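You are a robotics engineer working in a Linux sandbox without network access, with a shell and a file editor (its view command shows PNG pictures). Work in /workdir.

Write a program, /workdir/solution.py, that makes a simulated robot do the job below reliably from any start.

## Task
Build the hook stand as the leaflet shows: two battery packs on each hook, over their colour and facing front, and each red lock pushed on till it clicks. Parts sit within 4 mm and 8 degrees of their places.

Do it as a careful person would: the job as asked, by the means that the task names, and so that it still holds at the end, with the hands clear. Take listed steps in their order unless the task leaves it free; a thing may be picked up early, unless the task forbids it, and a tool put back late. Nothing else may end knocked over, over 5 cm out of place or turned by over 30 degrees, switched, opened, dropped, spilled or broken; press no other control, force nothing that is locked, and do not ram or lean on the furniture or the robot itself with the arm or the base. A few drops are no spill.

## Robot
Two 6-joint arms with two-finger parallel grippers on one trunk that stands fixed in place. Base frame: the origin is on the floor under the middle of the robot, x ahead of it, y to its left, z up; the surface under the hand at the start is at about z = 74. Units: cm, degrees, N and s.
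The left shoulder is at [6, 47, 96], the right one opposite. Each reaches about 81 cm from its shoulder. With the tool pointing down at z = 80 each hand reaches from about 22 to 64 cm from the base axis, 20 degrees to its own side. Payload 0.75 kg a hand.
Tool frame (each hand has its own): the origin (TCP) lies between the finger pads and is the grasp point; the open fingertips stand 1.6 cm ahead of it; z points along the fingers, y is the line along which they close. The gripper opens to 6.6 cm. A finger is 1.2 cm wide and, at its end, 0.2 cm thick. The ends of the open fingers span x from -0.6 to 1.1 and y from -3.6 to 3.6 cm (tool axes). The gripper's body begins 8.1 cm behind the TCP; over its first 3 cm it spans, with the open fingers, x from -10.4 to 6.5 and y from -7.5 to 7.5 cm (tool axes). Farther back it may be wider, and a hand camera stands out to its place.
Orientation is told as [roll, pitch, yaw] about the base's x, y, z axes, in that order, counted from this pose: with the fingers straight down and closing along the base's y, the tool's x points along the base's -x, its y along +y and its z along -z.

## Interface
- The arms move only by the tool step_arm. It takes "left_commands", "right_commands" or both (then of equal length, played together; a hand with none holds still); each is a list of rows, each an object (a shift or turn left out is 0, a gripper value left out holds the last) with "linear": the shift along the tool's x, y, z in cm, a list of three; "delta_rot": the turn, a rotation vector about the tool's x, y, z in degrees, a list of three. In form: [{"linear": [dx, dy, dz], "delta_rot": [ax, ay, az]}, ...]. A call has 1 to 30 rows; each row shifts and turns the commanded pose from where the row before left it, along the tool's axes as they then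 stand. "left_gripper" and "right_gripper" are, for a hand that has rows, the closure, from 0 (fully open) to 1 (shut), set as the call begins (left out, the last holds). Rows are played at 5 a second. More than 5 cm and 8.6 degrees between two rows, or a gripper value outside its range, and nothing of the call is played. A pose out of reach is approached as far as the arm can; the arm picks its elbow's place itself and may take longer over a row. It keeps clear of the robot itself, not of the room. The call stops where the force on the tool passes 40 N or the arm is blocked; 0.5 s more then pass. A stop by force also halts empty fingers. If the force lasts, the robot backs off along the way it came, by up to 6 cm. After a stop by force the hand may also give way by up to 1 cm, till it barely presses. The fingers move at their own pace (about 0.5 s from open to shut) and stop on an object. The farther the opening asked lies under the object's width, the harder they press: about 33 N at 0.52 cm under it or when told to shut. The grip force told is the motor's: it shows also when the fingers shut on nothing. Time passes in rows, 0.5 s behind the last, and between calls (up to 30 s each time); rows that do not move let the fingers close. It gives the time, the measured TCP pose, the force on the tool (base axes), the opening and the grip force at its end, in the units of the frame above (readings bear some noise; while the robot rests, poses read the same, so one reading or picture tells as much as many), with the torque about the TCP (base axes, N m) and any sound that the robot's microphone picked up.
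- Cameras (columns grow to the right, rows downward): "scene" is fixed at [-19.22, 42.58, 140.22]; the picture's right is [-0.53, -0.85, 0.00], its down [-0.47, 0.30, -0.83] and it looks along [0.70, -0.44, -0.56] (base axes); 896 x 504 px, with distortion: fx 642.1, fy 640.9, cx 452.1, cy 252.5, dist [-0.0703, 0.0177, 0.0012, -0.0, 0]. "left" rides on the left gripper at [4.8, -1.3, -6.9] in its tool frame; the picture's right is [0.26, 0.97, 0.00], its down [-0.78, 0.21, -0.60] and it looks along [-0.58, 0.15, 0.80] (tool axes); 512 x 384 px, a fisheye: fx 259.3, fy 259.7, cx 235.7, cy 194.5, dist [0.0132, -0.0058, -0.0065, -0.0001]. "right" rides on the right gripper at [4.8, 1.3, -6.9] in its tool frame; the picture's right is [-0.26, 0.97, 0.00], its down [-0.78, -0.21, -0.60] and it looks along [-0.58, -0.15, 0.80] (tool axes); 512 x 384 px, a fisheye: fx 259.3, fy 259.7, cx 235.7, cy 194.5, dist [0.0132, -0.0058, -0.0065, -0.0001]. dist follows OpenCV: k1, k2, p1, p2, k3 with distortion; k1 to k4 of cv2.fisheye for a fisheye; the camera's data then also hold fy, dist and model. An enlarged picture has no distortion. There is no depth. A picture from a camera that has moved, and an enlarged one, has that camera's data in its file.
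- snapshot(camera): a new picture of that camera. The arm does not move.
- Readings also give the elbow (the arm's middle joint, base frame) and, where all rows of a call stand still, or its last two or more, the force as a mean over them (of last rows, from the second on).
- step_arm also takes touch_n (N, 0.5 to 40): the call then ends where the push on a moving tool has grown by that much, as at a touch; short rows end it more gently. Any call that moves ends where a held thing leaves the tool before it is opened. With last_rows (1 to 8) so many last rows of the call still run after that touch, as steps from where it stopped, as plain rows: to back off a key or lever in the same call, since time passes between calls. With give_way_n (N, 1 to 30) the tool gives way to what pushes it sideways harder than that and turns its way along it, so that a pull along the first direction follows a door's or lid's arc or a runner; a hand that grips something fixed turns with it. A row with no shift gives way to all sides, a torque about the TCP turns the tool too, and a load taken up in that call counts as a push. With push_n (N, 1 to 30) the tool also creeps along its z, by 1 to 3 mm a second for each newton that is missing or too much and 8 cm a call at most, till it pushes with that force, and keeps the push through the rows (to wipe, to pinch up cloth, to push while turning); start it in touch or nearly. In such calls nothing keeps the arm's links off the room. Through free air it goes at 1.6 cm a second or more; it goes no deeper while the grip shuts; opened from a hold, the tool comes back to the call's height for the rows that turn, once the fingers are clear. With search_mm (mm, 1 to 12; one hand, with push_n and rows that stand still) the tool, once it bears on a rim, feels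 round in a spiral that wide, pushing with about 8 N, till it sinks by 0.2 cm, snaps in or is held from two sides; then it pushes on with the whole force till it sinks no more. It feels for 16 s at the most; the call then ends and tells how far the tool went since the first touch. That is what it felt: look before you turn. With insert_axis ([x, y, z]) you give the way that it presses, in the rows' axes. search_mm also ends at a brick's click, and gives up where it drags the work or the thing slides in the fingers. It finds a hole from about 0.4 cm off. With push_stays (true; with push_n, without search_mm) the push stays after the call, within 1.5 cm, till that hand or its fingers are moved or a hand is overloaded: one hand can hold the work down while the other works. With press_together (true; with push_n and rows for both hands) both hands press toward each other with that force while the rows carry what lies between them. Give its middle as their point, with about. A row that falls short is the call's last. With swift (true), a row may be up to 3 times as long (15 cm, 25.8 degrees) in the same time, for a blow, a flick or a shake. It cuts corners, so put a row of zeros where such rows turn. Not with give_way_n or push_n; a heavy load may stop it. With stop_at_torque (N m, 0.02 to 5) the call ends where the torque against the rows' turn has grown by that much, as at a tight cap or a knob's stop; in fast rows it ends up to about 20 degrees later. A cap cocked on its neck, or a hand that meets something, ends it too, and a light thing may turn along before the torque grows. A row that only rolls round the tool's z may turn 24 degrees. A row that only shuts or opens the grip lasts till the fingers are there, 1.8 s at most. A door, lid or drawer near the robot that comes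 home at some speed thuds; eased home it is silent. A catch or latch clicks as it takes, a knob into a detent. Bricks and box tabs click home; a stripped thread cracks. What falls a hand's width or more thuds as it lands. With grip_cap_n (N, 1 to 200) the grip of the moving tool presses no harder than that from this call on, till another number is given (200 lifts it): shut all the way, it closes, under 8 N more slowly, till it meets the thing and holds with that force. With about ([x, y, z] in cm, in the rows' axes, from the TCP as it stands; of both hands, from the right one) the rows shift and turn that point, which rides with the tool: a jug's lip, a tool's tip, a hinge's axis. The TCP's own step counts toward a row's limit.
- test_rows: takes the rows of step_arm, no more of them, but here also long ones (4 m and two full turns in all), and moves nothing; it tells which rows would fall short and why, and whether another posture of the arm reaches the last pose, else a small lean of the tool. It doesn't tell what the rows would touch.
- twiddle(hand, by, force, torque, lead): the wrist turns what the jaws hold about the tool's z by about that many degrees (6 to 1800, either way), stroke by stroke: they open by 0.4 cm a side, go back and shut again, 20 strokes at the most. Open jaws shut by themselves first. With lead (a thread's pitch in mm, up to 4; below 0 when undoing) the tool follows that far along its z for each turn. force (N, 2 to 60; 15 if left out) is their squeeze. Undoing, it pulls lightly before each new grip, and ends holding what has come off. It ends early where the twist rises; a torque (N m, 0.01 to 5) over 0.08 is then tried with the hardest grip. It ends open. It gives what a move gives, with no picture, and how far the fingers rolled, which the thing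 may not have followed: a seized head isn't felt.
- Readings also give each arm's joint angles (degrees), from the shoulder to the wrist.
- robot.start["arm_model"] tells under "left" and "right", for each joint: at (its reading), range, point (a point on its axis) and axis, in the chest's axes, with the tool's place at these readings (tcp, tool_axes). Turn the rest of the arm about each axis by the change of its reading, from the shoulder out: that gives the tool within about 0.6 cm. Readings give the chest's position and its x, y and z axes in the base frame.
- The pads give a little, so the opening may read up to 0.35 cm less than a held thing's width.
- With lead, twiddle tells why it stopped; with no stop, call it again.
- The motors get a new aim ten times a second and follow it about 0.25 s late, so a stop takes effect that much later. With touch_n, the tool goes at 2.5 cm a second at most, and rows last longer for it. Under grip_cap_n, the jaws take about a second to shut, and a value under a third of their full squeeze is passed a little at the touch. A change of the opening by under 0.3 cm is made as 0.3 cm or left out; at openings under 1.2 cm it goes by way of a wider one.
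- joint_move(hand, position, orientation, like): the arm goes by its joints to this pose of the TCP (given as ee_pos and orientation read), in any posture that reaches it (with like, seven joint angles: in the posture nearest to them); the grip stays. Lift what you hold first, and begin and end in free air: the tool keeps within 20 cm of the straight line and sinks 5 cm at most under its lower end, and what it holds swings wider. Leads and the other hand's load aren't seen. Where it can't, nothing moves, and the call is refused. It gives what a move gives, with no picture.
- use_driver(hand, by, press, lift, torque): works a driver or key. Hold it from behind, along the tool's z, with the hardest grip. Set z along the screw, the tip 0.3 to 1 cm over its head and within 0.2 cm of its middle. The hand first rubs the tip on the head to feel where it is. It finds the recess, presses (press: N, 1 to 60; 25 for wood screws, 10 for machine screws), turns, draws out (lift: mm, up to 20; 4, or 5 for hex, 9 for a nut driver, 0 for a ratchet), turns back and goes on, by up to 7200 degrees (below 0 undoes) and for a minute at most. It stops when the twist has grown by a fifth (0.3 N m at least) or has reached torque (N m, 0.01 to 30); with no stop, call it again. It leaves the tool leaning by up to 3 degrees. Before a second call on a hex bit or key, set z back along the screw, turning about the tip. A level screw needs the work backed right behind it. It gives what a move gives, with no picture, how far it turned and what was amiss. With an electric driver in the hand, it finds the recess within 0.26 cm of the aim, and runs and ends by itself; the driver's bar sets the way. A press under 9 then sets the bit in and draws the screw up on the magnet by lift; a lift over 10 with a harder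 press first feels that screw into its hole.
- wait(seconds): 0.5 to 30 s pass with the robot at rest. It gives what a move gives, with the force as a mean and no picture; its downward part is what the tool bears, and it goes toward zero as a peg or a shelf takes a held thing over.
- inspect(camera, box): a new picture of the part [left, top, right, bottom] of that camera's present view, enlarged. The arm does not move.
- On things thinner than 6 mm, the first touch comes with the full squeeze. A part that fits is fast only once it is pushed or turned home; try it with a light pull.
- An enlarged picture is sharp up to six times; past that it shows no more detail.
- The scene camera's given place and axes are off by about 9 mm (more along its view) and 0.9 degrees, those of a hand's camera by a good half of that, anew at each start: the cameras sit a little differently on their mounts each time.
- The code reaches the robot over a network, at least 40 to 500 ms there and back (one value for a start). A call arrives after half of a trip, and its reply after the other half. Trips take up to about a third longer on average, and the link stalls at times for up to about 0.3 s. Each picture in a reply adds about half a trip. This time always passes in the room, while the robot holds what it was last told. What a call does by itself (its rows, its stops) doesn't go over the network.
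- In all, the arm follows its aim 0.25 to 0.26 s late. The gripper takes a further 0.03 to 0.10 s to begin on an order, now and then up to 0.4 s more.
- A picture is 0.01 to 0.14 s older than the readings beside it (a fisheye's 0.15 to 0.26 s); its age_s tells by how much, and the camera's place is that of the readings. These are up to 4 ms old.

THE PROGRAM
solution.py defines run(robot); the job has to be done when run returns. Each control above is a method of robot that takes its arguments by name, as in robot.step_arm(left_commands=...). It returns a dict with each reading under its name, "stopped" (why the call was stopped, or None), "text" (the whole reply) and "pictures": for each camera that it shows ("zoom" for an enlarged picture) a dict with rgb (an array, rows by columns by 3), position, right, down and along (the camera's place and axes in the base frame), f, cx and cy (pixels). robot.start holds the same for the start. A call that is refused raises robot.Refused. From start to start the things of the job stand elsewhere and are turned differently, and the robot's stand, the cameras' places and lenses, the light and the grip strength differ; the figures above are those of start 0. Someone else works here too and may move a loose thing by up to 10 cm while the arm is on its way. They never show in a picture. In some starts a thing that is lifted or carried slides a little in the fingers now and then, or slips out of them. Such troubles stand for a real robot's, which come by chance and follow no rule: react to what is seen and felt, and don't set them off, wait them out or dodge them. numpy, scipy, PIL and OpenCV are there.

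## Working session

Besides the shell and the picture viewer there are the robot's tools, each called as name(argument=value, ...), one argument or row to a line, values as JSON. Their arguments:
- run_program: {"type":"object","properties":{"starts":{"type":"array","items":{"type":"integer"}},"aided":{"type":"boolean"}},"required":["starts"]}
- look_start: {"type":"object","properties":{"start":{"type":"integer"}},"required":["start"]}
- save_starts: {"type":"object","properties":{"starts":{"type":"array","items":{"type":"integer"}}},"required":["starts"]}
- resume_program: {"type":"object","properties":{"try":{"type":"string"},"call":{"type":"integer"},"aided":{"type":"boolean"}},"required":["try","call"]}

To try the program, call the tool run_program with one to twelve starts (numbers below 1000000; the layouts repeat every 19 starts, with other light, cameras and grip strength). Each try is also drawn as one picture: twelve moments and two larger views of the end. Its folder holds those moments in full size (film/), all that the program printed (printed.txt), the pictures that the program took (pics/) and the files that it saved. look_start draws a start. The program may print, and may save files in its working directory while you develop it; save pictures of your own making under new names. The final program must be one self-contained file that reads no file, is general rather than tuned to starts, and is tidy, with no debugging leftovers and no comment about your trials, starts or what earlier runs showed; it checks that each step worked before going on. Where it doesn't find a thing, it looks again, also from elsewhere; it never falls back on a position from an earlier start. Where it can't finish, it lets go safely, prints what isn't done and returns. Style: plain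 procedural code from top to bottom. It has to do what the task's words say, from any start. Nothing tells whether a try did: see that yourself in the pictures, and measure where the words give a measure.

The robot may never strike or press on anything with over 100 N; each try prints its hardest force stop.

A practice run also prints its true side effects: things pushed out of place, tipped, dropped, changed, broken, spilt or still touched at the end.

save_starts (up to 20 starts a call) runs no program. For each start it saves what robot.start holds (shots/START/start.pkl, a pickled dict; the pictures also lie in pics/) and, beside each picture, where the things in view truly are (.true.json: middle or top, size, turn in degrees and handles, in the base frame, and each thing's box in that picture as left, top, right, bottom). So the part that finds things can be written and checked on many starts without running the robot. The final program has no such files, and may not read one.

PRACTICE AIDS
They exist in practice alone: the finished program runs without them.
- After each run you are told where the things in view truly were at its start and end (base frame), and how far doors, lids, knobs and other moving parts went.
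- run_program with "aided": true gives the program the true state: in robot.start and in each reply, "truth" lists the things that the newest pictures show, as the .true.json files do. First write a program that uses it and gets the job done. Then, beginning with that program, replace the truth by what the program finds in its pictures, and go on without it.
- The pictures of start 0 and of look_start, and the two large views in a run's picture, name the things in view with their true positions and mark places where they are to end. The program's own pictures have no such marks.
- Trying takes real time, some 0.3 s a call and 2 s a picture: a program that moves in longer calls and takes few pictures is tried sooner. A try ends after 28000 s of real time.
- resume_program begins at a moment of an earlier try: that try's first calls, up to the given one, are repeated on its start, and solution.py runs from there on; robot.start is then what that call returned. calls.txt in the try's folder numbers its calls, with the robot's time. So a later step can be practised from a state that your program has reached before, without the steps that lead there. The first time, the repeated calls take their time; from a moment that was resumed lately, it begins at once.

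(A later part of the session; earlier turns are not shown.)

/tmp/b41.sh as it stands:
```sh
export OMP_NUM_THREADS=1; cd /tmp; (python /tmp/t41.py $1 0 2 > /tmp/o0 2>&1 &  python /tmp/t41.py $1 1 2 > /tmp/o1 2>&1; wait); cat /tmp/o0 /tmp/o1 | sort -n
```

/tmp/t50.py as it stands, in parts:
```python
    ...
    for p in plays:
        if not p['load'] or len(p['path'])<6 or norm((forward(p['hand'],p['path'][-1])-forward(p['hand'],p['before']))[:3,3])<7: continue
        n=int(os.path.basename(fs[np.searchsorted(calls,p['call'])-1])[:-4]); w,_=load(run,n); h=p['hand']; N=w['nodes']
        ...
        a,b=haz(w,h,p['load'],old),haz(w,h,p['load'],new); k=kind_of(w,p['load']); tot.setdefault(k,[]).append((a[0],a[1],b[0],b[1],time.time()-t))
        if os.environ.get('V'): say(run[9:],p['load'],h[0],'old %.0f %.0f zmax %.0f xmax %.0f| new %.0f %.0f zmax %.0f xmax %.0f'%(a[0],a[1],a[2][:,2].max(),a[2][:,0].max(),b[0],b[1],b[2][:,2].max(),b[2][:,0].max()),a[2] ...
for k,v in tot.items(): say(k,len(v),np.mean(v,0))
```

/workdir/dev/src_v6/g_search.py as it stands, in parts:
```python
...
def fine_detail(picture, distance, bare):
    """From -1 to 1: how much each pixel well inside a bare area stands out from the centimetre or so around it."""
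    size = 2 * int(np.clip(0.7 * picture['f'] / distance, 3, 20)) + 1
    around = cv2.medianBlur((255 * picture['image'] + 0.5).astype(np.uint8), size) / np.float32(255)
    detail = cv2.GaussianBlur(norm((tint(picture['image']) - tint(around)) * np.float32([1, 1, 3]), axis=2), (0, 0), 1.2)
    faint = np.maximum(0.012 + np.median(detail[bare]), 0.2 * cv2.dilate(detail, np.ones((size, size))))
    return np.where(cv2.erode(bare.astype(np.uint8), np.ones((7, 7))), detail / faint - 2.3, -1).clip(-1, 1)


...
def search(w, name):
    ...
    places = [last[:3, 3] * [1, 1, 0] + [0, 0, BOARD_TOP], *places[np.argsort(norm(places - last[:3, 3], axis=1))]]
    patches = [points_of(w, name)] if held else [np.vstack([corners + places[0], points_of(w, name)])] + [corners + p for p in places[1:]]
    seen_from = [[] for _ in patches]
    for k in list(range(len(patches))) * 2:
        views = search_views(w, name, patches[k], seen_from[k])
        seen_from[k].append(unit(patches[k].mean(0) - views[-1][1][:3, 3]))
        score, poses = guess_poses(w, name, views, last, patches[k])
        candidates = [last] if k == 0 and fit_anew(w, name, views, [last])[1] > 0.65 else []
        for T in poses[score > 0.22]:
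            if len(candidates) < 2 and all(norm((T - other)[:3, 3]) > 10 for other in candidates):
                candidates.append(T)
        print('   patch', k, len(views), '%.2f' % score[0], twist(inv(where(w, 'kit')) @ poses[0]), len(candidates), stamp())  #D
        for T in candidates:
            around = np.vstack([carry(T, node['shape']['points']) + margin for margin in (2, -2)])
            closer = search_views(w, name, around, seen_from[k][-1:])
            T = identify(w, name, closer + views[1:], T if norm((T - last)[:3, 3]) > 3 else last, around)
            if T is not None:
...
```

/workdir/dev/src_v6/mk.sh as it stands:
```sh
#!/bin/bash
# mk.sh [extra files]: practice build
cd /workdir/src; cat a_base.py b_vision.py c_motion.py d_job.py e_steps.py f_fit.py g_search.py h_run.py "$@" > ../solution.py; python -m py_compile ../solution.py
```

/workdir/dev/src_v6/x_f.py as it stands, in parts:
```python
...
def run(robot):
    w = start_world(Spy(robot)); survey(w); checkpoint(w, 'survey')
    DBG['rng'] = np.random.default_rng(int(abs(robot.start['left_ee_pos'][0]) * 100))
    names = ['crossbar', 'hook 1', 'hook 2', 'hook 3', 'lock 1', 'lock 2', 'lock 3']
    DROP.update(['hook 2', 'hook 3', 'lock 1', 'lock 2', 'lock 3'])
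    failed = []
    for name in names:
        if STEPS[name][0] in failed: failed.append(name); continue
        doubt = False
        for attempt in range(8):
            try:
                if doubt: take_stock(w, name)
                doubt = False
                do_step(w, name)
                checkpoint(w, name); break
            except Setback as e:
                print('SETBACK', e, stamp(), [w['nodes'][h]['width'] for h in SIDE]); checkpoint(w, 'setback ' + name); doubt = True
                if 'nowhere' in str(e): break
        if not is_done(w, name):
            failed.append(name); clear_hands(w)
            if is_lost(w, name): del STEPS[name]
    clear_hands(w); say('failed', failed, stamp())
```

```bash
cd /workdir/src; cp g_search.py /tmp/g_keep.py
for v in "0.1 2.3 7 1.2" "0.15 1.8 7 1.2" "0.0 2.3 7 1.2" "0.12 2.0 5 1.6"; do set -- $v; sed -e "s/0.2 \* cv2.dilate(detail/$1 * cv2.dilate(detail/; s/detail \/ faint - 2.3/detail \/ faint - $2/; s/np.ones((7, 7))), detail/np.ones(($3, $3))), detail/; s/axis=2), (0, 0), 1.2)/axis=2), (0, 0), $4)/" /tmp/g_keep.py > g_search.py; echo $v; bash /tmp/b41.sh hook | grep '^\['; done; cp /tmp/g_keep.py g_search.py
```

```text
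0.1 2.3 7 1.2
[17. 12.  7.] 54s
[21. 11.  6.] 63s
0.15 1.8 7 1.2
[17. 11.  6.] 52s
[21. 11.  6.] 62s
0.0 2.3 7 1.2
[17. 12.  6.] 54s
[21. 10.  8.] 64s
0.12 2.0 5 1.6
[17. 12.  6.] 55s
[21. 12.  7.] 68s
```

```bash
cd /workdir/src; set -- 0.12 2.0 5 1.6; sed -e "s/0.2 \* cv2.dilate(detail/$1 * cv2.dilate(detail/; s/detail \/ faint - 2.3/detail \/ faint - 2/; s/np.ones((7, 7))), detail/np.ones(($3, $3))), detail/; s/axis=2), (0, 0), 1.2)/axis=2), (0, 0), $4)/; s/poses\[score > 0.22\]/poses[score > 0.18]/" /tmp/g_keep.py > g_search.py; ./mk.sh dbg.py; cd /workdir; (OMP_NUM_THREADS=1 timeout 570 python src/mock.py 9 drop:hook_2 drop:teal_pack_1 > /tmp/m1 2>&1 &  OMP_NUM_THREADS=1 timeout 570 python src/mock.py 8 drop:lock_2 slide:orange_pack_1 > /tmp/m2 2>&1; wait); cut -c1-200 /tmp/m1 /tmp/m2 | tail -40; grep -h "SETBACK\|found\|patch" runs/mock_start9/log.txt runs/mock_start8/log.txt | cut -c1-160
```

```text
TOUCH right -0.78 378
TOUCH right -0.82 379
TOUCH right -0.78 380
TOUCH right -0.82 381
TOUCH right -0.75 404
TOUCH right -0.85 405
TOUCH right -0.75 406
TOUCH right -0.66 407
TOUCH left -0.75 431
TOUCH left -0.78 432
TOUCH left -0.82 433
TOUCH left -0.83 434
TOUCH left -0.85 435
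TOUCH left -0.78 457
TOUCH left -0.77 458
TOUCH left -0.74 459
TOUCH left -0.54 460
TOUCH right -0.62 483
TOUCH right -0.75 484
TOUCH right -0.8 485
TOUCH right -0.83 486
TOUCH right -0.73 487
TOUCH right -0.63 513
TOUCH right -0.85 514
TOUCH right -0.7 515
TOUCH right -0.73 516
TOUCH left -0.65 538
TOUCH left -0.83 539
TOUCH left -0.84 540
TOUCH left -0.84 541
TOUCH left -0.85 542
TOUCH left -0.52 543
The hook stand is built.
 [c1325 p640 356s cpu286]
truly off: [] unused []
EVENT slide orange pack 1
EVENT drop lock 2
The hook stand is built.
 [c1109 p561 309s cpu246]
truly off: [] unused []
   patch 0 2 0.03 [  27.32 -104.18   21.18  -14.67   34.44    2.2 ] 0 [c31 p12 6s cpu5]
   patch 1 2 0.01 [ -17.69 -119.39  119.41   -9.15   20.98   16.66] 0 [c34 p14 8s cpu7]
   patch 2 2 0.63 [ 0.7  21.    1.27 10.05 -9.13 -0.69] 2 [c37 p16 9s cpu8]
found crossbar on kit at [61.35 -9.37 75.59] x [1. 0. 0.] z [-0.  0.  1.] None [c41 p18 13s cpu11]
SETBACK the right arm stopped: the held thing left the tool [c167 p84 36s cpu26] [4.300000000000001, 0]
   patch 0 2 0.51 [-72.2  -51.85  38.55  -4.24 -16.48   1.34] 2 [c175 p88 38s cpu28]
found hook 2 on kit at [ 45.38 -20.56  76.07] x [0.5 0.9 0.2] z [ 0.1  0.2 -1. ] None [c178 p90 42s cpu32]
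SETBACK the left arm stopped: the held thing left the tool [c357 p181 79s cpu59] [0, 3.7]
   patch 0 2 0.96 [-45.26 -94.01 -52.19  -9.94  10.63   1.51] 1 [c366 p186 82s cpu61]
found teal pack 1 on kit at [40.69 10.51 76.46] x [ 0.1 -0.2 -1. ] z [-0.5  0.9 -0.2] None [c369 p188 85s cpu65]
SETBACK no hand can take the teal pack 1 to its place [c383 p190 94s cpu73] [1.7, 0.0]
   patch 0 2 0.74 [ 31.53  84.26 -51.33  -9.5   10.69   1.73] 1 [c393 p195 96s cpu75]
found teal pack 1 on kit at [40.69 10.48 76.49] x [ 0.1 -0.2 -1. ] z [-0.5  0.9 -0.2] None [c396 p197 100s cpu79]
SETBACK no hand can take the teal pack 1 to its place [c410 p199 108s cpu86] [1.7, 0.0]
   patch 0 2 0.92 [-98.01  59.95  82.38  -9.95  10.4    1.93] 1 [c420 p204 110s cpu88]
found teal pack 1 on kit at [40.69 10.48 76.49] x [ 0.1 -0.2 -1. ] z [-0.5  0.9 -0.2] None [c423 p206 114s cpu91]
SETBACK no hand can take the teal pack 1 to its place [c437 p208 123s cpu100] [0.0, 1.7]
   patch 0 2 0.78 [ 54.39  61.2  -47.32  -9.99  10.76   1.47] 1 [c447 p213 125s cpu102]
found teal pack 1 on kit at [40.69 10.48 76.49] x [ 0.1 -0.2 -1. ] z [-0.5  0.9 -0.2] None [c450 p215 129s cpu105]
SETBACK no hand can take the teal pack 1 to its place [c462 p217 137s cpu113] [0.0, 1.7]
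   patch 0 2 0.91 [-48.39 -90.05 -43.28  -9.7   10.46   1.73] 1 [c471 p222 140s cpu115]
found teal pack 1 on kit at [40.69 10.5  76.46] x [ 0.1 -0.2 -1. ] z [-0.5  0.9 -0.2] None [c474 p224 143s cpu119]
SETBACK no hand can take the teal pack 1 to its place [c490 p226 152s cpu127] [1.7, 0.0]
   patch 0 2 0.69 [-99.81  52.96  77.2  -10.14  10.69   1.57] 1 [c501 p231 154s cpu129]
found teal pack 1 on kit at [40.69 10.48 76.48] x [ 0.1 -0.2 -1. ] z [-0.5  0.9 -0.2] None [c504 p233 158s cpu133]
SETBACK no hand can take the teal pack 1 to its place [c518 p235 167s cpu141] [1.7, 0.0]
   patch 0 2 0.89 [-92.11  58.38  67.1   -9.81  10.73   1.47] 1 [c528 p240 170s cpu143]
found teal pack 1 on kit at [40.69 10.49 76.48] x [ 0.1 -0.2 -1. ] z [-0.5  0.9 -0.2] None [c531 p242 174s cpu147]
SETBACK no hand can take the teal pack 1 to its place [c545 p244 182s cpu155] [0.0, 1.7]
   patch 0 2 0.76 [-74.78 -59.52 -29.24  -8.87  10.64   1.85] 1 [c555 p249 185s cpu158]
found teal pack 1 on kit at [40.69 10.5  76.48] x [ 0.1 -0.2 -1. ] z [-0.5  0.9 -0.2] None [c558 p251 189s cpu162]
   patch 0 2 0.86 [106.93 -11.12 134.82 -28.98  -8.73  -0.2 ] 1 [c31 p12 6s cpu5]
found crossbar on kit at [ 33.56 -18.5   74.78] x [ 0. -0. -1.] z [ 1.  -0.2  0. ] None [c34 p14 10s cpu9]
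SETBACK the right arm stopped: the held thing left the tool [c851 p449 197s cpu146] [0.0, 0]
   patch 0 2 1.29 [ -10.28 -147.13   99.67  -16.26  -10.91    0.78] 1 [c860 p454 199s cpu149]
   patch 1 2 1.10 [-92.36 -66.87 -90.46 -16.39 -10.95   0.92] 1 [c866 p458 204s cpu153]
found lock 2 on kit at [ 44.45 -20.94  75.9 ] x [ 0. -0.  1.] z [-0.3  1.   0. ] None [c869 p460 207s cpu155]
```

```bash
cd /workdir/src; sed -i "s/names = \['crossbar', 'hook 1', 'hook 2', 'hook 3', 'lock 1', 'lock 2', 'lock 3'\]/names = ['crossbar', 'hook 1', 'hook 2', 'hook 3', 'teal pack 1', 'purple pack 1', 'lock 1', 'lock 2', 'lock 3']/; s/DROP.update(\['hook 2', 'hook 3', /DROP.update(['hook 2', 'hook 3', 'teal pack 1', 'purple pack 1', /" x_f.py; ./mk.sh dbg.py x_f.py; grep -n "names = \|DROP.update" x_f.py
```

```text
22:    names = ['crossbar', 'hook 1', 'hook 2', 'hook 3', 'teal pack 1', 'purple pack 1', 'lock 1', 'lock 2', 'lock 3']
23:    DROP.update(['hook 2', 'hook 3', 'teal pack 1', 'purple pack 1', 'lock 1', 'lock 2', 'lock 3'])
```

run_program(
  starts=[1,2,14,16,18,6,15,8],
  aided=true,
)

```text
start 1: the program ran to its end; ended at 1674 s after 911 calls; force stops 0; side effects: none; picture: runs/028_start1/film.png
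truly, at the start (base frame, cm): notched crossbar middle [35.8, 4.4, 76.3], turned -90.0 degrees; display hook middle [55.2, -12.2, 79.4], turned -90.0 degrees; battery pack middle [59.3, 49.5, 79.5], turned -90.0 degrees; battery pack middle [48.3, 32.3, 79.5], turned -90.0 degrees; display hook middle [55.3, -18.0, 79.5], turned -90.0 degrees; battery pack middle [59.3, 40.9, 79.5], turned -90.0 degrees; battery pack middle [37.3, 49.5, 79.5], turned -90.0 degrees; display hook middle [55.2, -23.8, 79.4], turned -90.0 degrees; battery pack middle [48.3, 40.9, 79.5], turned -90.0 degrees; battery pack middle [37.3, 32.3, 79.5], turned -90.0 degrees; display hook middle [55.3, -29.6, 79.5], turned -90.0 degrees; battery pack middle [59.3, 32.3, 79.5], turned -90.0 degrees; battery pack middle [48.3, 49.5, 79.5], turned -90.0 degrees; stop lock middle [42.3, -12.2, 75.7], turned -90.0 degrees; stop lock middle [42.3, -18.0, 75.7], turned -90.0 degrees; stop lock middle [42.3, -23.8, 75.7], turned -90.0 degrees
truly, at the end (base frame, cm): notched crossbar middle [55.6, 10.0, 90.9], turned 90.0 degrees; display hook middle [51.5, 21.1, 90.9], turned -90.0 degrees; battery pack middle [59.4, 49.5, 79.5], turned -90.0 degrees; battery pack middle [52.6, 21.1, 86.4], turned -90.0 degrees; display hook middle [51.5, 13.6, 90.9], turned -90.0 degrees; battery pack middle [59.4, 40.9, 79.5], turned -90.0 degrees; battery pack middle [37.4, 49.5, 79.5], turned -90.0 degrees; display hook middle [51.5, 6.2, 90.9], turned -90.0 degrees; battery pack middle [48.4, 40.9, 79.5], turned -90.0 degrees; battery pack middle [52.5, 6.2, 86.4], turned -90.0 degrees; display hook middle [55.3, -29.6, 79.4], turned -90.0 degrees; battery pack middle [59.4, 32.3, 79.5], turned -90.0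 degrees; battery pack middle [48.4, 49.5, 79.5], turned -90.0 degrees; stop lock middle [46.8, 21.1, 90.2], turned -90.0 degrees; stop lock middle [46.8, 13.6, 90.3], turned 90.0 degrees; stop lock middle [46.7, 6.2, 90.2], turned 90.0 degrees
failed [] [c911 p420 1526s cpu371]

start 2: the program ran to its end; ended at 1625 s after 954 calls; force stops 0; side effects: hk lock0 on the floor; picture: runs/028_start2/film.png
truly, at the start (base frame, cm): notched crossbar middle [40.8, 0.0, 76.3], turned -90.0 degrees; display hook middle [60.3, -22.2, 79.5], turned -90.0 degrees; battery pack middle [64.3, 39.5, 79.5], turned -90.0 degrees; battery pack middle [53.3, 22.3, 79.5], turned -90.0 degrees; display hook middle [60.3, -28.0, 79.5], turned -90.0 degrees; battery pack middle [64.3, 30.9, 79.5], turned -90.0 degrees; battery pack middle [42.3, 39.5, 79.5], turned -90.0 degrees; display hook middle [60.3, -33.8, 79.5], turned -90.0 degrees; battery pack middle [53.3, 30.9, 79.5], turned -90.0 degrees; battery pack middle [42.3, 22.3, 79.5], turned -90.0 degrees; display hook middle [60.3, -39.6, 79.5], turned -90.0 degrees; battery pack middle [64.3, 22.3, 79.5], turned -90.0 degrees; battery pack middle [53.3, 39.5, 79.5], turned -90.0 degrees; stop lock middle [47.3, -22.2, 75.7], turned -90.0 degrees; stop lock middle [47.3, -28.0, 75.7], turned -90.0 degrees; stop lock middle [47.3, -33.8, 75.7], turned -90.0 degrees
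truly, at the end (base frame, cm): notched crossbar middle [60.5, 0.0, 90.9], turned -90.0 degrees; display hook middle [56.4, 11.1, 90.9], turned -90.0 degrees; battery pack middle [64.4, 39.5, 79.5], turned -90.0 degrees; battery pack middle [57.4, 11.1, 86.4], turned -90.0 degrees; display hook middle [56.4, 3.7, 90.9], turned -90.0 degrees; battery pack middle [64.4, 30.9, 79.5], turned -90.0 degrees; battery pack middle [42.4, 39.5, 79.5], turned -90.0 degrees; display hook middle [56.4, -3.6, 90.9], turned -90.0 degrees; battery pack middle [53.4, 30.9, 79.5], turned -90.0 degrees; battery pack middle [57.5, -3.6, 86.4], turned -90.0 degrees; display hook middle [60.3, -39.6, 79.4], turned -90.0 degrees; battery pack middle [64.4, 22.3, 79.5], turned -90.0 degrees; battery pack middle [53.4, 39.5, 79.5], turned -90.0 degrees; stop lock middle [7.5, -38.0, 0.9], turned -8.0 degrees; stop lock middle [51.7, 3.7, 90.3], turned -90.0 degrees; stop lock middle [51.7, -3.6, 90.2], turned -90.0 degrees
failed ['lock 1'] [c954 p468 1501s cpu401]

start 14: the program ran to its end; ended at 1267 s after 779 calls; force stops 0; side effects: hk lock2 on the floor; picture: runs/028_start14/film.png
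truly, at the start (base frame, cm): notched crossbar middle [30.8, -10.0, 76.3], turned -90.0 degrees; display hook middle [50.3, -32.2, 79.5], turned -90.0 degrees; battery pack middle [54.3, 29.5, 79.5], turned -90.0 degrees; battery pack middle [43.3, 12.3, 79.5], turned -90.0 degrees; display hook middle [50.3, -38.0, 79.5], turned -90.0 degrees; battery pack middle [54.3, 20.9, 79.5], turned -90.0 degrees; battery pack middle [32.3, 29.5, 79.5], turned -90.0 degrees; display hook middle [50.3, -43.8, 79.5], turned -90.0 degrees; battery pack middle [43.3, 20.9, 79.5], turned -90.0 degrees; battery pack middle [32.3, 12.3, 79.5], turned -90.0 degrees; display hook middle [50.3, -49.6, 79.5], turned -90.0 degrees; battery pack middle [54.3, 12.3, 79.5], turned -90.0 degrees; battery pack middle [43.3, 29.5, 79.5], turned -90.0 degrees; stop lock middle [37.3, -32.2, 75.7], turned -90.0 degrees; stop lock middle [37.3, -38.0, 75.7], turned -90.0 degrees; stop lock middle [37.3, -43.8, 75.7], turned -90.0 degrees
truly, at the end (base frame, cm): notched crossbar middle [50.4, -9.9, 90.9], turned 90.0 degrees; display hook middle [46.3, 1.3, 90.9], turned -90.0 degrees; battery pack middle [54.3, 29.5, 79.5], turned -90.0 degrees; battery pack middle [47.4, 1.3, 86.4], turned -90.0 degrees; display hook middle [46.3, -6.2, 90.9], turned -90.0 degrees; battery pack middle [54.3, 20.9, 79.5], turned -90.0 degrees; battery pack middle [32.3, 29.5, 79.5], turned -90.0 degrees; display hook middle [46.3, -13.5, 90.9], turned -90.0 degrees; battery pack middle [43.3, 20.9, 79.5], turned -90.0 degrees; battery pack middle [47.4, -13.5, 86.4], turned -90.0 degrees; display hook middle [50.3, -49.6, 79.4], turned -90.0 degrees; battery pack middle [54.3, 12.3, 79.5], turned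 -90.0 degrees; battery pack middle [43.3, 29.5, 79.5], turned -90.0 degrees; stop lock middle [41.6, 1.3, 90.2], turned -90.0 degrees; stop lock middle [50.1, -17.9, 76.4], turned -90.0 degrees; stop lock middle [2.9, -29.6, 0.9], turned -109.0 degrees
failed ['lock 2', 'lock 3'] [c779 p403 1223s cpu351]

start 16: the program ran to its end; ended at 1775 s after 983 calls; force stops 0; side effects: none; picture: runs/028_start16/film.png
truly, at the start (base frame, cm): notched crossbar middle [40.8, 0.0, 76.3], turned -90.0 degrees; display hook middle [60.3, -22.2, 79.5], turned -90.0 degrees; battery pack middle [64.3, 39.5, 79.5], turned -90.0 degrees; battery pack middle [53.3, 22.3, 79.5], turned -90.0 degrees; display hook middle [60.3, -28.0, 79.5], turned -90.0 degrees; battery pack middle [64.3, 30.9, 79.5], turned -90.0 degrees; battery pack middle [42.3, 39.5, 79.5], turned -90.0 degrees; display hook middle [60.3, -33.8, 79.5], turned -90.0 degrees; battery pack middle [53.3, 30.9, 79.5], turned -90.0 degrees; battery pack middle [42.3, 22.3, 79.5], turned -90.0 degrees; display hook middle [60.3, -39.6, 79.5], turned -90.0 degrees; battery pack middle [64.3, 22.3, 79.5], turned -90.0 degrees; battery pack middle [53.3, 39.5, 79.5], turned -90.0 degrees; stop lock middle [47.3, -22.2, 75.7], turned -90.0 degrees; stop lock middle [47.3, -28.0, 75.7], turned -90.0 degrees; stop lock middle [47.3, -33.8, 75.7], turned -90.0 degrees
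truly, at the end (base frame, cm): notched crossbar middle [60.6, 0.0, 90.9], turned -90.0 degrees; display hook middle [56.6, 11.0, 90.9], turned -90.0 degrees; battery pack middle [64.4, 39.5, 79.5], turned -90.0 degrees; battery pack middle [57.6, 11.0, 86.4], turned -90.0 degrees; display hook middle [56.6, 3.6, 90.9], turned -90.0 degrees; battery pack middle [64.4, 30.9, 79.5], turned -90.0 degrees; battery pack middle [42.4, 39.5, 79.5], turned -90.0 degrees; display hook middle [56.5, -3.6, 90.9], turned -90.0 degrees; battery pack middle [53.4, 30.9, 79.5], turned -90.0 degrees; battery pack middle [57.6, -3.6, 86.4], turned -90.0 degrees; display hook middle [60.4, -39.6, 79.4], turned -90.0 degrees; battery pack middle [64.4, 22.3, 79.5], turned -90.0 degrees; battery pack middle [53.4, 39.5, 79.5], turned -90.0 degrees; stop lock middle [51.8, 11.0, 90.2], turned -91.0 degrees; stop lock middle [51.8, 3.6, 90.3], turned -90.0 degrees; stop lock middle [51.8, -3.6, 90.2], turned -90.0 degrees
failed [] [c983 p469 1603s cpu348]

start 18: the program ran to its end; ended at 1354 s after 844 calls; force stops 0; side effects: none; picture: runs/028_start18/film.png
truly, at the start (base frame, cm): notched crossbar middle [41.6, -3.5, 76.3], turned -97.0 degrees; display hook middle [65.3, -17.2, 79.5], turned -90.0 degrees; battery pack middle [69.3, 44.5, 79.5], turned -90.0 degrees; battery pack middle [58.3, 27.3, 79.5], turned -90.0 degrees; display hook middle [65.3, -23.0, 79.5], turned -90.0 degrees; battery pack middle [69.3, 35.9, 79.5], turned -90.0 degrees; battery pack middle [47.3, 44.5, 79.5], turned -90.0 degrees; display hook middle [65.3, -28.8, 79.5], turned -90.0 degrees; battery pack middle [58.3, 35.9, 79.5], turned -90.0 degrees; battery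 pack middle [47.3, 27.3, 79.5], turned -90.0 degrees; display hook middle [65.3, -34.6, 79.5], turned -90.0 degrees; battery pack middle [69.3, 27.3, 79.5], turned -90.0 degrees; battery pack middle [58.3, 44.5, 79.5], turned -90.0 degrees; stop lock middle [52.3, -17.2, 75.7], turned -90.0 degrees; stop lock middle [52.3, -23.0, 75.7], turned -90.0 degrees; stop lock middle [52.3, -28.8, 75.7], turned -90.0 degrees
truly, at the end (base frame, cm): notched crossbar middle [65.5, 4.9, 90.9], turned -90.0 degrees; display hook middle [61.4, 16.1, 90.9], turned -90.0 degrees; battery pack middle [69.4, 44.5, 79.5], turned -90.0 degrees; battery pack middle [62.5, 16.1, 86.4], turned -90.0 degrees; display hook middle [61.4, 8.7, 90.9], turned -90.0 degrees; battery pack middle [69.4, 35.9, 79.5], turned -90.0 degrees; battery pack middle [47.4, 44.5, 79.5], turned -90.0 degrees; display hook middle [61.4, 1.3, 90.9], turned -90.0 degrees; battery pack middle [58.4, 35.9, 79.5], turned -90.0 degrees; battery pack middle [62.5, 1.3, 86.4], turned -90.0 degrees; display hook middle [65.3, -34.6, 79.4], turned -90.0 degrees; battery pack middle [69.4, 27.3, 79.5], turned -90.0 degrees; battery pack middle [58.4, 44.5, 79.5], turned -90.0 degrees; stop lock middle [56.7, 16.1, 90.2], turned 90.0 degrees; stop lock middle [56.7, 8.7, 90.3], turned 90.0 degrees; stop lock middle [56.7, 1.3, 90.2], turned -90.0 degrees
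failed [] [c844 p393 1284s cpu295]

start 6: the program ran to its end; ended at 1678 s after 889 calls; force stops 0; side effects: hk lock1 on the floor; picture: runs/028_start6/film.png
truly, at the start (base frame, cm): notched crossbar middle [31.7, -12.1, 76.3], turned 81.0 degrees; display hook middle [55.3, -22.2, 79.5], turned -90.0 degrees; battery pack middle [59.3, 39.5, 79.5], turned -90.0 degrees; battery pack middle [48.3, 22.3, 79.5], turned -90.0 degrees; display hook middle [55.3, -28.0, 79.5], turned -90.0 degrees; battery pack middle [59.3, 30.9, 79.5], turned -90.0 degrees; battery pack middle [37.3, 39.5, 79.5], turned -90.0 degrees; display hook middle [55.3, -33.8, 79.5], turned -90.0 degrees; battery pack middle [48.3, 30.9, 79.5], turned -90.0 degrees; battery pack middle [37.3, 22.3, 79.5], turned -90.0 degrees; display hook middle [55.3, -39.6, 79.5], turned -90.0 degrees; battery pack middle [59.3, 22.3, 79.5], turned -90.0 degrees; battery pack middle [48.3, 39.5, 79.5], turned -90.0 degrees; stop lock middle [42.3, -22.2, 75.7], turned -90.0 degrees; stop lock middle [42.3, -28.0, 75.7], turned -90.0 degrees; stop lock middle [42.3, -33.8, 75.7], turned -90.0 degrees
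truly, at the end (base frame, cm): notched crossbar middle [55.4, 0.0, 90.9], turned 90.0 degrees; display hook middle [51.4, 11.0, 90.9], turned -90.0 degrees; battery pack middle [59.4, 39.5, 79.5], turned -90.0 degrees; battery pack middle [52.4, 11.0, 86.4], turned -90.0 degrees; display hook middle [51.4, 3.7, 90.9], turned -90.0 degrees; battery pack middle [59.4, 30.9, 79.5], turned -90.0 degrees; battery pack middle [37.4, 39.5, 79.5], turned -90.0 degrees; display hook middle [51.4, -3.6, 90.9], turned -90.0 degrees; battery pack middle [48.4, 30.9, 79.5], turned -90.0 degrees; battery pack middle [52.4, -3.6, 86.4], turned -90.0 degrees; display hook middle [55.3, -39.6, 79.4], turned -90.0 degrees; battery pack middle [59.4, 22.3, 79.5], turned -90.0 degrees; battery pack middle [48.4, 39.5, 79.5], turned -90.0 degrees; stop lock middle [46.6, 11.0, 90.2], turned 90.0 degrees; stop lock middle [46.6, -3.6, 90.2], turned -90.0 degrees; stop lock middle [42.4, -39.6, 75.7], turned -90.0 degrees
failed ['lock 2'] [c889 p430 1455s cpu372]

start 15: the program ran to its end; ended at 1512 s after 861 calls; force stops 0; side effects: none; picture: runs/028_start15/film.png
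truly, at the start (base frame, cm): notched crossbar middle [30.8, 5.0, 76.3], turned -90.0 degrees; display hook middle [50.3, -17.2, 79.5], turned -90.0 degrees; battery pack middle [54.3, 44.5, 79.5], turned -90.0 degrees; battery pack middle [43.3, 27.3, 79.5], turned -90.0 degrees; display hook middle [50.3, -23.0, 79.5], turned -90.0 degrees; battery pack middle [54.3, 35.9, 79.5], turned -90.0 degrees; battery pack middle [32.3, 44.5, 79.5], turned -90.0 degrees; display hook middle [50.3, -28.8, 79.5], turned -90.0 degrees; battery pack middle [43.3, 35.9, 79.5], turned -90.0 degrees; battery pack middle [32.3, 27.3, 79.5], turned -90.0 degrees; display hook middle [50.3, -34.6, 79.5], turned -90.0 degrees; battery pack middle [54.3, 27.3, 79.5], turned -90.0 degrees; battery pack middle [43.3, 44.5, 79.5], turned -90.0 degrees; stop lock middle [37.3, -17.2, 75.7], turned -90.0 degrees; stop lock middle [37.3, -23.0, 75.7], turned -90.0 degrees; stop lock middle [37.3, -28.8, 75.7], turned -90.0 degrees
truly, at the end (base frame, cm): notched crossbar middle [50.6, 4.9, 90.9], turned -90.0 degrees; display hook middle [46.5, 15.9, 90.9], turned -90.0 degrees; battery pack middle [54.4, 44.5, 79.5], turned -90.0 degrees; battery pack middle [47.6, 15.9, 86.4], turned -90.0 degrees; display hook middle [46.5, 8.5, 90.9], turned -90.0 degrees; battery pack middle [54.4, 35.9, 79.5], turned -90.0 degrees; battery pack middle [32.4, 44.5, 79.5], turned -90.0 degrees; display hook middle [46.5, 1.2, 90.9], turned -90.0 degrees; battery pack middle [43.4, 35.9, 79.5], turned -90.0 degrees; battery pack middle [47.5, 1.2, 86.4], turned -90.0 degrees; display hook middle [50.4, -34.6, 79.4], turned -90.0 degrees; battery pack middle [54.4, 27.3, 79.5], turned -90.0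 degrees; battery pack middle [43.4, 44.5, 79.5], turned -90.0 degrees; stop lock middle [41.8, 15.9, 90.2], turned -90.0 degrees; stop lock middle [41.7, 8.5, 90.3], turned 90.0 degrees; stop lock middle [41.7, 1.2, 90.2], turned -90.0 degrees
failed [] [c861 p413 1426s cpu339]

start 8: the program ran to its end; ended at 1278 s after 795 calls; force stops 0; side effects: none; picture: runs/028_start8/film.png
truly, at the start (base frame, cm): notched crossbar middle [33.5, -18.5, 74.8], turned -101.0 degrees; display hook middle [60.3, -32.2, 79.5], turned -90.0 degrees; battery pack middle [64.3, 29.5, 79.5], turned -90.0 degrees; battery pack middle [53.3, 12.3, 79.5], turned -90.0 degrees; display hook middle [60.3, -38.0, 79.5], turned -90.0 degrees; battery pack middle [64.3, 20.9, 79.5], turned -90.0 degrees; battery pack middle [42.3, 29.5, 79.5], turned -90.0 degrees; display hook middle [60.3, -43.8, 79.5], turned -90.0 degrees; battery pack middle [53.3, 20.9, 79.5], turned -90.0 degrees; battery pack middle [42.3, 12.3, 79.5], turned -90.0 degrees; display hook middle [60.3, -49.6, 79.5], turned -90.0 degrees; battery pack middle [64.3, 12.3, 79.5], turned -90.0 degrees; battery pack middle [53.3, 29.5, 79.5], turned -90.0 degrees; stop lock middle [47.3, -32.2, 75.7], turned -90.0 degrees; stop lock middle [47.3, -38.0, 75.7], turned -90.0 degrees; stop lock middle [47.3, -43.8, 75.7], turned -90.0 degrees
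truly, at the end (base frame, cm): notched crossbar middle [60.5, -10.1, 90.9], turned 90.0 degrees; display hook middle [56.5, 0.9, 90.9], turned -90.0 degrees; battery pack middle [64.4, 29.5, 79.5], turned -90.0 degrees; battery pack middle [57.5, 0.9, 86.4], turned -90.0 degrees; display hook middle [56.5, -6.4, 90.9], turned -90.0 degrees; battery pack middle [64.4, 20.9, 79.5], turned -90.0 degrees; battery pack middle [42.4, 29.5, 79.5], turned -90.0 degrees; display hook middle [56.5, -13.7, 90.9], turned -90.0 degrees; battery pack middle [53.4, 20.9, 79.5], turned -90.0 degrees; battery pack middle [57.5, -13.7, 86.4], turned -90.0 degrees; display hook middle [60.3, -49.6, 79.4], turned -90.0 degrees; battery pack middle [64.4, 12.3, 79.5], turned -90.0 degrees; battery pack middle [53.4, 29.5, 79.5], turned -90.0 degrees; stop lock middle [51.7, 0.9, 90.2], turned 90.0 degrees; stop lock middle [51.7, -6.4, 90.3], turned -90.0 degrees; stop lock middle [51.7, -13.7, 90.2], turned -90.0 degrees
failed [] [c795 p366 1251s cpu330]
```

```bash
cd /workdir; cp dev/solution_run026.py solution.py; for s in 1 2 14 16 18 6 15 8; do echo "-- $s"; grep -h "^DROP\|^found\|SETBACK" runs/028_start$s/log.txt | grep -v "SETBACK dropped" | sed -e 's/ axis \[[^]]*\]//; s/ z \[[^]]*\]//; s/ [0-9]*s cpu[0-9]*//; s/  */ /g' | cut -c1-100 | grep -A12 "DROP lock" | grep -v "^--"; done
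```

```text
-- 1
DROP lock 1 [-16.2 -22.76 3.65] [c583 p283]
found lock 1 on kit at [ 39.4 -13.64 75.9 ] x [1. 0.3 0. ] ('err', array([0.1 , 0.16, 0.2 ]), -74.0,
DROP lock 2 [-16.64 -16.42 6.89] [c697 p331]
found lock 2 on kit at [38.73 -6.44 75.88] x [ 0.9 0.4 -0. ] ('err', array([0.03, 0.06, 0.18]), -65.
DROP lock 3 [-17.81 -19.89 5.13] [c810 p379]
found lock 3 on kit at [ 38.47 -10.4 75.88] x [-0. -1. -0.] ('err', array([-0.03, 0.1 , 0.18]), 179.
-- 2
DROP lock 1 [-31.04 -2.86 15.69] [c539 p265]
SETBACK the lock 1 is nowhere to be seen [c678 p342] [1.71, 5.34]
SETBACK the lock 2 is not where it was thought to be [c683 p344] [1.71, 3.74]
found lock 2 on kit at [ 53.31 -28.36 75.63] x [ 1. -0.2 -0. ] ('err', array([ 0.51, 0.44, -0.07]), 
DROP lock 2 [-13.33 -14.09 4.49] [c709 p358]
found lock 2 on kit at [ 45.16 -10.66 75.64] x [ 0.6 -0.8 -0. ] ('err', array([ 0.36, 0.44, -0.06]),
SETBACK the lock 2 does not go onto the hook 2 [c775 p393] [1.68, 1.71]
found lock 2 on left at [46.14 0.34 80.82] x [-0.9 0.3 0.2] ('err', array([0.24, 0.34, 0.02]), -120.
DROP lock 3 [-13.95 -21.14 5.16] [c876 p436]
found lock 3 on kit at [ 47.32 -20.64 76.09] x [1. 0. 0.] ('err', array([ 0.42, 0.46, -0.01]), -89.0
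-- 14
DROP lock 1 [ -6.93 -19.46 12.89] [c461 p229]
found lock 1 on kit at [ 45.93 -29. 75.74] x [ 1. 0.1 -0. ] ('err', array([-0.07, 0.2 , 0.04]), -87.
DROP lock 2 [-8.82 -7.91 16.26] [c554 p268]
found lock 2 on kit at [ 50.05 -17.66 76.39] x [ 1. 0. -0.] ('err', array([-0.05, 0.24, -0.01]), -90
SETBACK no hand can get at the lock 2 [c569 p275] [1.69, 1.69]
found lock 2 on kit at [ 50.03 -17.62 76.39] x [1. 0. 0.1] ('err', array([-0.07, 0.28, -0.01]), -90.
SETBACK no hand can get at the lock 2 [c579 p282] [1.69, 1.69]
found lock 2 on kit at [ 50.07 -17.64 76.44] x [ 1. 0. -0.] ('err', array([-0.03, 0.26, 0.04]), -90.
SETBACK no hand can get at the lock 2 [c589 p289] [1.69, 1.69]
found lock 2 on kit at [ 50.06 -17.64 76.46] x [1. 0. 0.] ('err', array([-0.04, 0.26, 0.06]), -90.0,
SETBACK no hand can get at the lock 2 [c599 p296] [1.69, 1.69]
found lock 2 on kit at [ 50.07 -17.62 76.4 ] x [ 1. 0. -0.] ('err', array([-0.03, 0.28, -0. ]), -90.
SETBACK no hand can get at the lock 2 [c609 p303] [1.69, 1.69]
found lock 2 on kit at [ 50.04 -17.64 76.47] x [ 1. 0. -0.] ('err', array([-0.06, 0.26, 0.07]), -90.
SETBACK no hand can get at the lock 2 [c619 p310] [1.69, 1.69]
DROP lock 3 [-13.25 -15.32 13.91] [c646 p324]
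SETBACK the lock 3 is nowhere to be seen [c778 p403] [1.69, 1.69]
-- 16
DROP lock 1 [-14.81 -7.61 6.64] [c519 p250]
found lock 1 on kit at [45.69 -5.98 75.69] x [-0. 0. -1.] ('err', array([ 0.29, -0.18, -0.11]), -140
SETBACK the lock 1 does not go onto the hook 1 [c581 p285] [1.67, 1.69]
found lock 1 on left at [46.26 11.74 80.6 ] x [-0.7 -0.5 0.5] ('err', array([ 0.36, -0.16, -0.2 ]), 
DROP lock 2 [-14.81 -3.23 10.51] [c697 p337]
found lock 2 on kit at [45.06 -1.87 75.69] x [-0.4 0.7 -0.6] ('err', array([ 0.26, -0.17, -0.11]), -
SETBACK the lock 2 is not where it was thought to be [c724 p350] [3.47, 1.69]
found lock 2 on kit at [45.06 -1.86 75.69] x [-0. 0. -1.] ('err', array([ 0.26, -0.16, -0.11]), -73.
SETBACK the lock 2 does not go onto the hook 2 [c785 p385] [1.66, 1.69]
found lock 2 on left at [46.46 11.82 80.56] x [-0.7 -0.5 0.5] ('err', array([ 0.36, -0.18, -0.14]), 
DROP lock 3 [-13.47 -23.95 4.48] [c904 p437]
found lock 3 on kit at [ 47.65 -24.85 75.4 ] x [ 1. -0. -0.] ('err', array([ 0.15, -0.25, -0.3 ]), -
-- 18
DROP lock 1 [-13.69 -22.71 3.65] [c537 p265]
found lock 1 on kit at [ 52.04 -17.01 75.57] x [ 1. -0. -0.] ('err', array([ 0.54, 0.39, -0.13]), -9
DROP lock 2 [-16.47 -20.37 3.63] [c652 p313]
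found lock 2 on kit at [ 49.85 -14.86 75.54] x [ 1. 0.1 -0. ] ('err', array([ 0.45, 0.44, -0.16]), -
DROP lock 3 [-11.82 -24.72 6.55] [c764 p361]
found lock 3 on kit at [ 54.65 -19.17 75.52] x [ 1. -0. -0.] ('err', array([ 0.55, 0.53, -0.18]), -9
-- 6
DROP lock 1 [-16.02 -24.56 2.96] [c512 p251]
found lock 1 on kit at [ 39.87 -24.94 75.67] x [ 1. -0.2 0. ] ('err', array([ 0.07, -0.34, -0.03]), 
DROP lock 2 [-38.1 -9.28 32.37] [c649 p308]
SETBACK the lock 2 is nowhere to be seen [c791 p391] [1.71, 5.32]
DROP lock 3 [-15.42 -13.47 5.6 ] [c808 p398]
found lock 3 on kit at [ 40.86 -13.74 75.58] x [ 1. -0. 0.] ('err', array([ 0.36, -0.34, -0.12]), -9
-- 15
DROP lock 1 [-12.95 -21.09 8.45] [c498 p251]
found lock 1 on kit at [ 30.92 -15.2 75.76] x [0.5 0.8 0. ] ('err', array([ 0.12, -0.2 , 0.06]), -32
SETBACK the lock 1 does not go onto the hook 1 [c580 p295] [1.7, 5.33]
found lock 1 on left at [35.66 4.82 80.96] x [ 0.8 -0.2 0.5] ('err', array([ 0.06, -0.18, 0.16]), -9
DROP lock 2 [-14.92 -6.86 10.88] [c662 p329]
found lock 2 on right at [35.87 -7.3 80.77] x [ 1. 0.1 -0.1] ('err', array([ 0.07, -0.2 , 0.17]), -8
SETBACK the right arm stopped: right hand out of reach, approached as far as the arm can [c684 p338]
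found lock 2 on right at [35.9 -7.17 81.01] x [ 0.9 0.3 -0.1] ('err', array([ 0.1 , -0.27, 0.11]), -
DROP lock 3 [-13.37 -26.32 9.46] [c782 p381]
found lock 3 on kit at [ 37.74 -20.52 75.84] x [ 1. -0. 0.] ('err', array([ 0.14, -0.22, 0.14]), -91
-- 8
DROP lock 1 [-13.84 -7.34 7.54] [c500 p247]
found lock 1 on kit at [ 45.03 -17.92 75.79] x [ 0. -0. 1.] ('err', array([-0.17, -0.72, -0.01]), -1
DROP lock 2 [-15.93 -12.24 14.01] [c615 p295]
found lock 2 on kit at [ 44.93 -22.99 75.69] x [ 1. -0. -0.] ('err', array([-0.27, -0.79, -0.01]), -
DROP lock 3 [-13.05 -25.35 8.14] [c712 p334]
found lock 3 on kit at [ 48.06 -33.32 75.69] x [ 1. -0. 0.] ('err', array([-0.44, -0.82, -0.01]), -9
```

```bash
cd /workdir/src; sed -i "s/        if not p\['load'\] or len/        if not p['load'] or os.environ.get('K','') not in p['load'] or len/" /tmp/t50.py; python - <<'EOF'
s=open('/tmp/t50.py').read()
s=s.replace("tot={}","""tot={}
_sr=safest_route; INFO=['']
def safest_route(w,hand,stops,middle,is_clear):
    r=_sr(w,hand,stops,middle,is_clear); INFO[0]='n%d %s'%(len(stops),'NONE' if r is None else len(r)); return r""").replace("'%.1fs'%(time.time()-t))","'%.1fs'%(time.time()-t),INFO[0],old[0].round().astype(int),old[-1].round().astype(int))").replace("if os.environ.get('V'):","if os.environ.get('V') and (b[1]>float(os.environ['V']) or 'NONE' in INFO[0]):")
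open('/tmp/t50.py','w').write(s)
EOF
export K=lock V=12 OMP_NUM_THREADS=1; python /tmp/t50.py 025_start{10,12,13,26,4,49} 028_start{2,14} > /tmp/a1 2>&1 & python /tmp/t50.py 025_start{52,53,55,6,94} 028_start{6,15} > /tmp/a2 2>&1; wait; cat /tmp/a1 /tmp/a2 | sed 's/  */ /g; s/\. / /g'
```

```text
10 lock 1 l old 75 39 zmax 28 xmax -13| new 68 19 zmax 21 xmax -13 [-15 -12 16.] [-13 11 15.] 1.2s n75 6 [ 44 42 98 152 50 13] [22 33 74 25 77 12]
10 lock 2 l old 45 29 zmax 16 xmax -13| new 47 27 zmax 17 xmax -13 [-19 -12 9.] [-13 4 15.] 0.9s n42 4 [ 44 46 100 140 51 -79] [31 31 76 22 61 22]
10 lock 3 l old 57 41 zmax 30 xmax -13| new 56 31 zmax 29 xmax -13 [-15 -12 16.] [-13 -4 15.] 1.7s n87 NONE [ 41 37 94 121 37 23] [38 40 60 19 66 32]
12 lock 1 r old 49 22 zmax 9 xmax -14| new 46 12 zmax 16 xmax -14 [-14 -22 4.] [-19 12 9.] 1.3s n112 NONE [ 32 19 117 0 43 122] [ 56 37 102 118 30 48]
13 lock 1 r old 128 51 zmax 32 xmax -11| new 109 84 zmax 16 xmax -14 [-14 -22 5.] [-15 12 16.] 1.6s n85 NONE [ 26 34 91 0 56 -64] [ 45 45 87 138 42 7]
26 lock 1 l old 81 50 zmax 18 xmax -13| new 83 56 zmax 18 xmax -13 [-19 -12 9.] [-13 11 15.] 1.5s n103 NONE [ 49 46 96 131 46 82] [40 27 80 0 72 39]
26 lock 2 r old 112 24 zmax 16 xmax -13| new 112 14 zmax 16 xmax -13 [-13 -28 4.] [-15 -12 16.] 0.2s n112 3 [ 34 30 97 -1 52 -55] [ 26 47 97 106 87 90]
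26 lock 2 l old 127 66 zmax 22 xmax -13| new 128 50 zmax 23 xmax -13 [-15 -12 16.] [-13 4 15.] 1.2s n40 5 [ 50 37 94 135 30 -3] [ 36 34 71 27 73 -154]
4 lock 1 r old 93 46 zmax 28 xmax -14| new 114 68 zmax 32 xmax -14 [-14 -22 5.] [-15 12 16.] 1.9s n79 NONE [ 35 30 98 0 52 -54] [ 54 45 86 149 38 0]
4 lock 2 r old 114 21 zmax 16 xmax -14| new 114 12 zmax 16 xmax -13 [-14 -28 4.] [-15 -12 16.] 0.2s n112 3 [ 28 25 106 0 48 -61] [ 20 41 104 97 88 95]
4 lock 2 l old 125 87 zmax 21 xmax -13| new 145 121 zmax 51 xmax -13 [-15 -12 16.] [-13 4 15.] 2.1s n40 NONE [ 54 44 84 145 30 -3] [ 41 41 60 26 75 -148]
49 lock 1 l old 89 25 zmax 18 xmax -13| new 109 19 zmax 16 xmax -12 [-15 -12 16.] [-13 11 15.] 0.7s n112 5 [60 49 54 30 34 41] [ 43 31 78 26 67 -150]
2 lock 2 l old 156 69 zmax 15 xmax -13| new 154 14 zmax 15 xmax -13 [-16 -11 4.] [-13 4 15.] 1.4s n112 4 [ 53 57 59 25 24 148] [ 58 37 74 -47 53 -97]
2 lock 2 r old 213 73 zmax 18 xmax -7| new 209 86 zmax 28 xmax -6 [-15 -12 10.] [-13 4 15.] 2.8s n90 NONE [ 18 56 73 77 88 142] [ 59 48 90 -145 54 -114]
lock 37 [68.78 27.14 65.77 19.64 0.72]
52 lock 1 r old 86 36 zmax 40 xmax -9| new 77 38 zmax 40 xmax -9 [-14 -22 4.] [-13 11 15.] 2.0s n112 NONE [ 26 18 120 -1 42 26] [52 35 70 15 58 46]
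52 lock 3 r old 44 13 zmax 24 xmax -11| new 47 17 zmax 25 xmax -9 [-13 -34 5.] [-13 -4 15.] 1.4s n112 NONE [ 5 19 118 2 55 5] [43 30 76 8 82 42]
53 lock 2 l old 150 91 zmax 32 xmax -13| new 161 103 zmax 31 xmax -13 [-19 -12 16.] [-13 4 15.] 2.4s n90 NONE [ 53 36 104 132 51 68] [ 41 27 84 27 66 -152]
55 lock 1 r old 101 72 zmax 16 xmax -14| new 100 17 zmax 18 xmax -14 [-14 -22 4.] [-19 0 16.] 1.6s n105 5 [ 39 25 107 0 48 -52] [ 48 33 120 141 66 17]
55 lock 1 l old 91 56 zmax 21 xmax -13| new 105 28 zmax 18 xmax -13 [-19 0 16.] [-13 11 15.] 0.7s n106 5 [ 47 34 119 140 70 107] [38 24 88 27 66 24]
55 lock 2 l old 149 104 zmax 27 xmax -13| new 152 97 zmax 23 xmax -13 [-19 -12 16.] [-13 4 15.] 2.6s n64 NONE [ 57 41 94 133 45 71] [ 44 33 74 26 68 -147]
6 lock 1 r old 93 56 zmax 21 xmax -14| new 92 61 zmax 21 xmax -14 [-14 -22 4.] [-15 12 16.] 1.9s n79 NONE [ 34 30 97 0 52 -56] [ 53 45 86 148 38 1]
94 lock 2 l old 76 25 zmax 15 xmax -13| new 79 17 zmax 15 xmax -13 [-15 -12 9.] [-13 4 15.] 0.2s n86 4 [ 39 63 68 131 52 -135] [ 45 41 59 -18 64 -129]
94 lock 3 r old 193 27 zmax 15 xmax -13| new 193 16 zmax 15 xmax -13 [-14 -34 4.] [-13 -3 15.] 0.5s n112 4 [ 26 30 103 -22 27 -137] [ 38 50 84 143 51 115]
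6 lock 1 l old 109 92 zmax 26 xmax -13| new 133 110 zmax 39 xmax -13 [-15 -12 10.] [-13 11 15.] 1.5s n77 NONE [ 49 58 74 126 50 116] [44 36 64 0 80 43]
15 lock 1 r old 100 18 zmax 16 xmax -15| new 88 13 zmax 16 xmax -14 [-20 -20 4.] [-15 12 16.] 0.7s n80 5 [ 48 26 106 9 50 75] [ 55 65 64 142 66 124]
15 lock 2 r old 60 15 zmax 25 xmax -15| new 60 13 zmax 25 xmax -15 [-15 -12 6.] [-15 12 25.] 1.3s n112 5 [41 35 92 38 52 90] [ 52 46 60 89 46 -33]
15 lock 2 l old 112 40 zmax 25 xmax -13| new 111 40 zmax 26 xmax -13 [-15 12 24.] [-13 4 15.] 0.9s n112 4 [ 16 25 111 85 93 19] [ 51 31 73 0 76 -129]
lock 37 [72.22 26.49 66.61 18.41 0.67]
```

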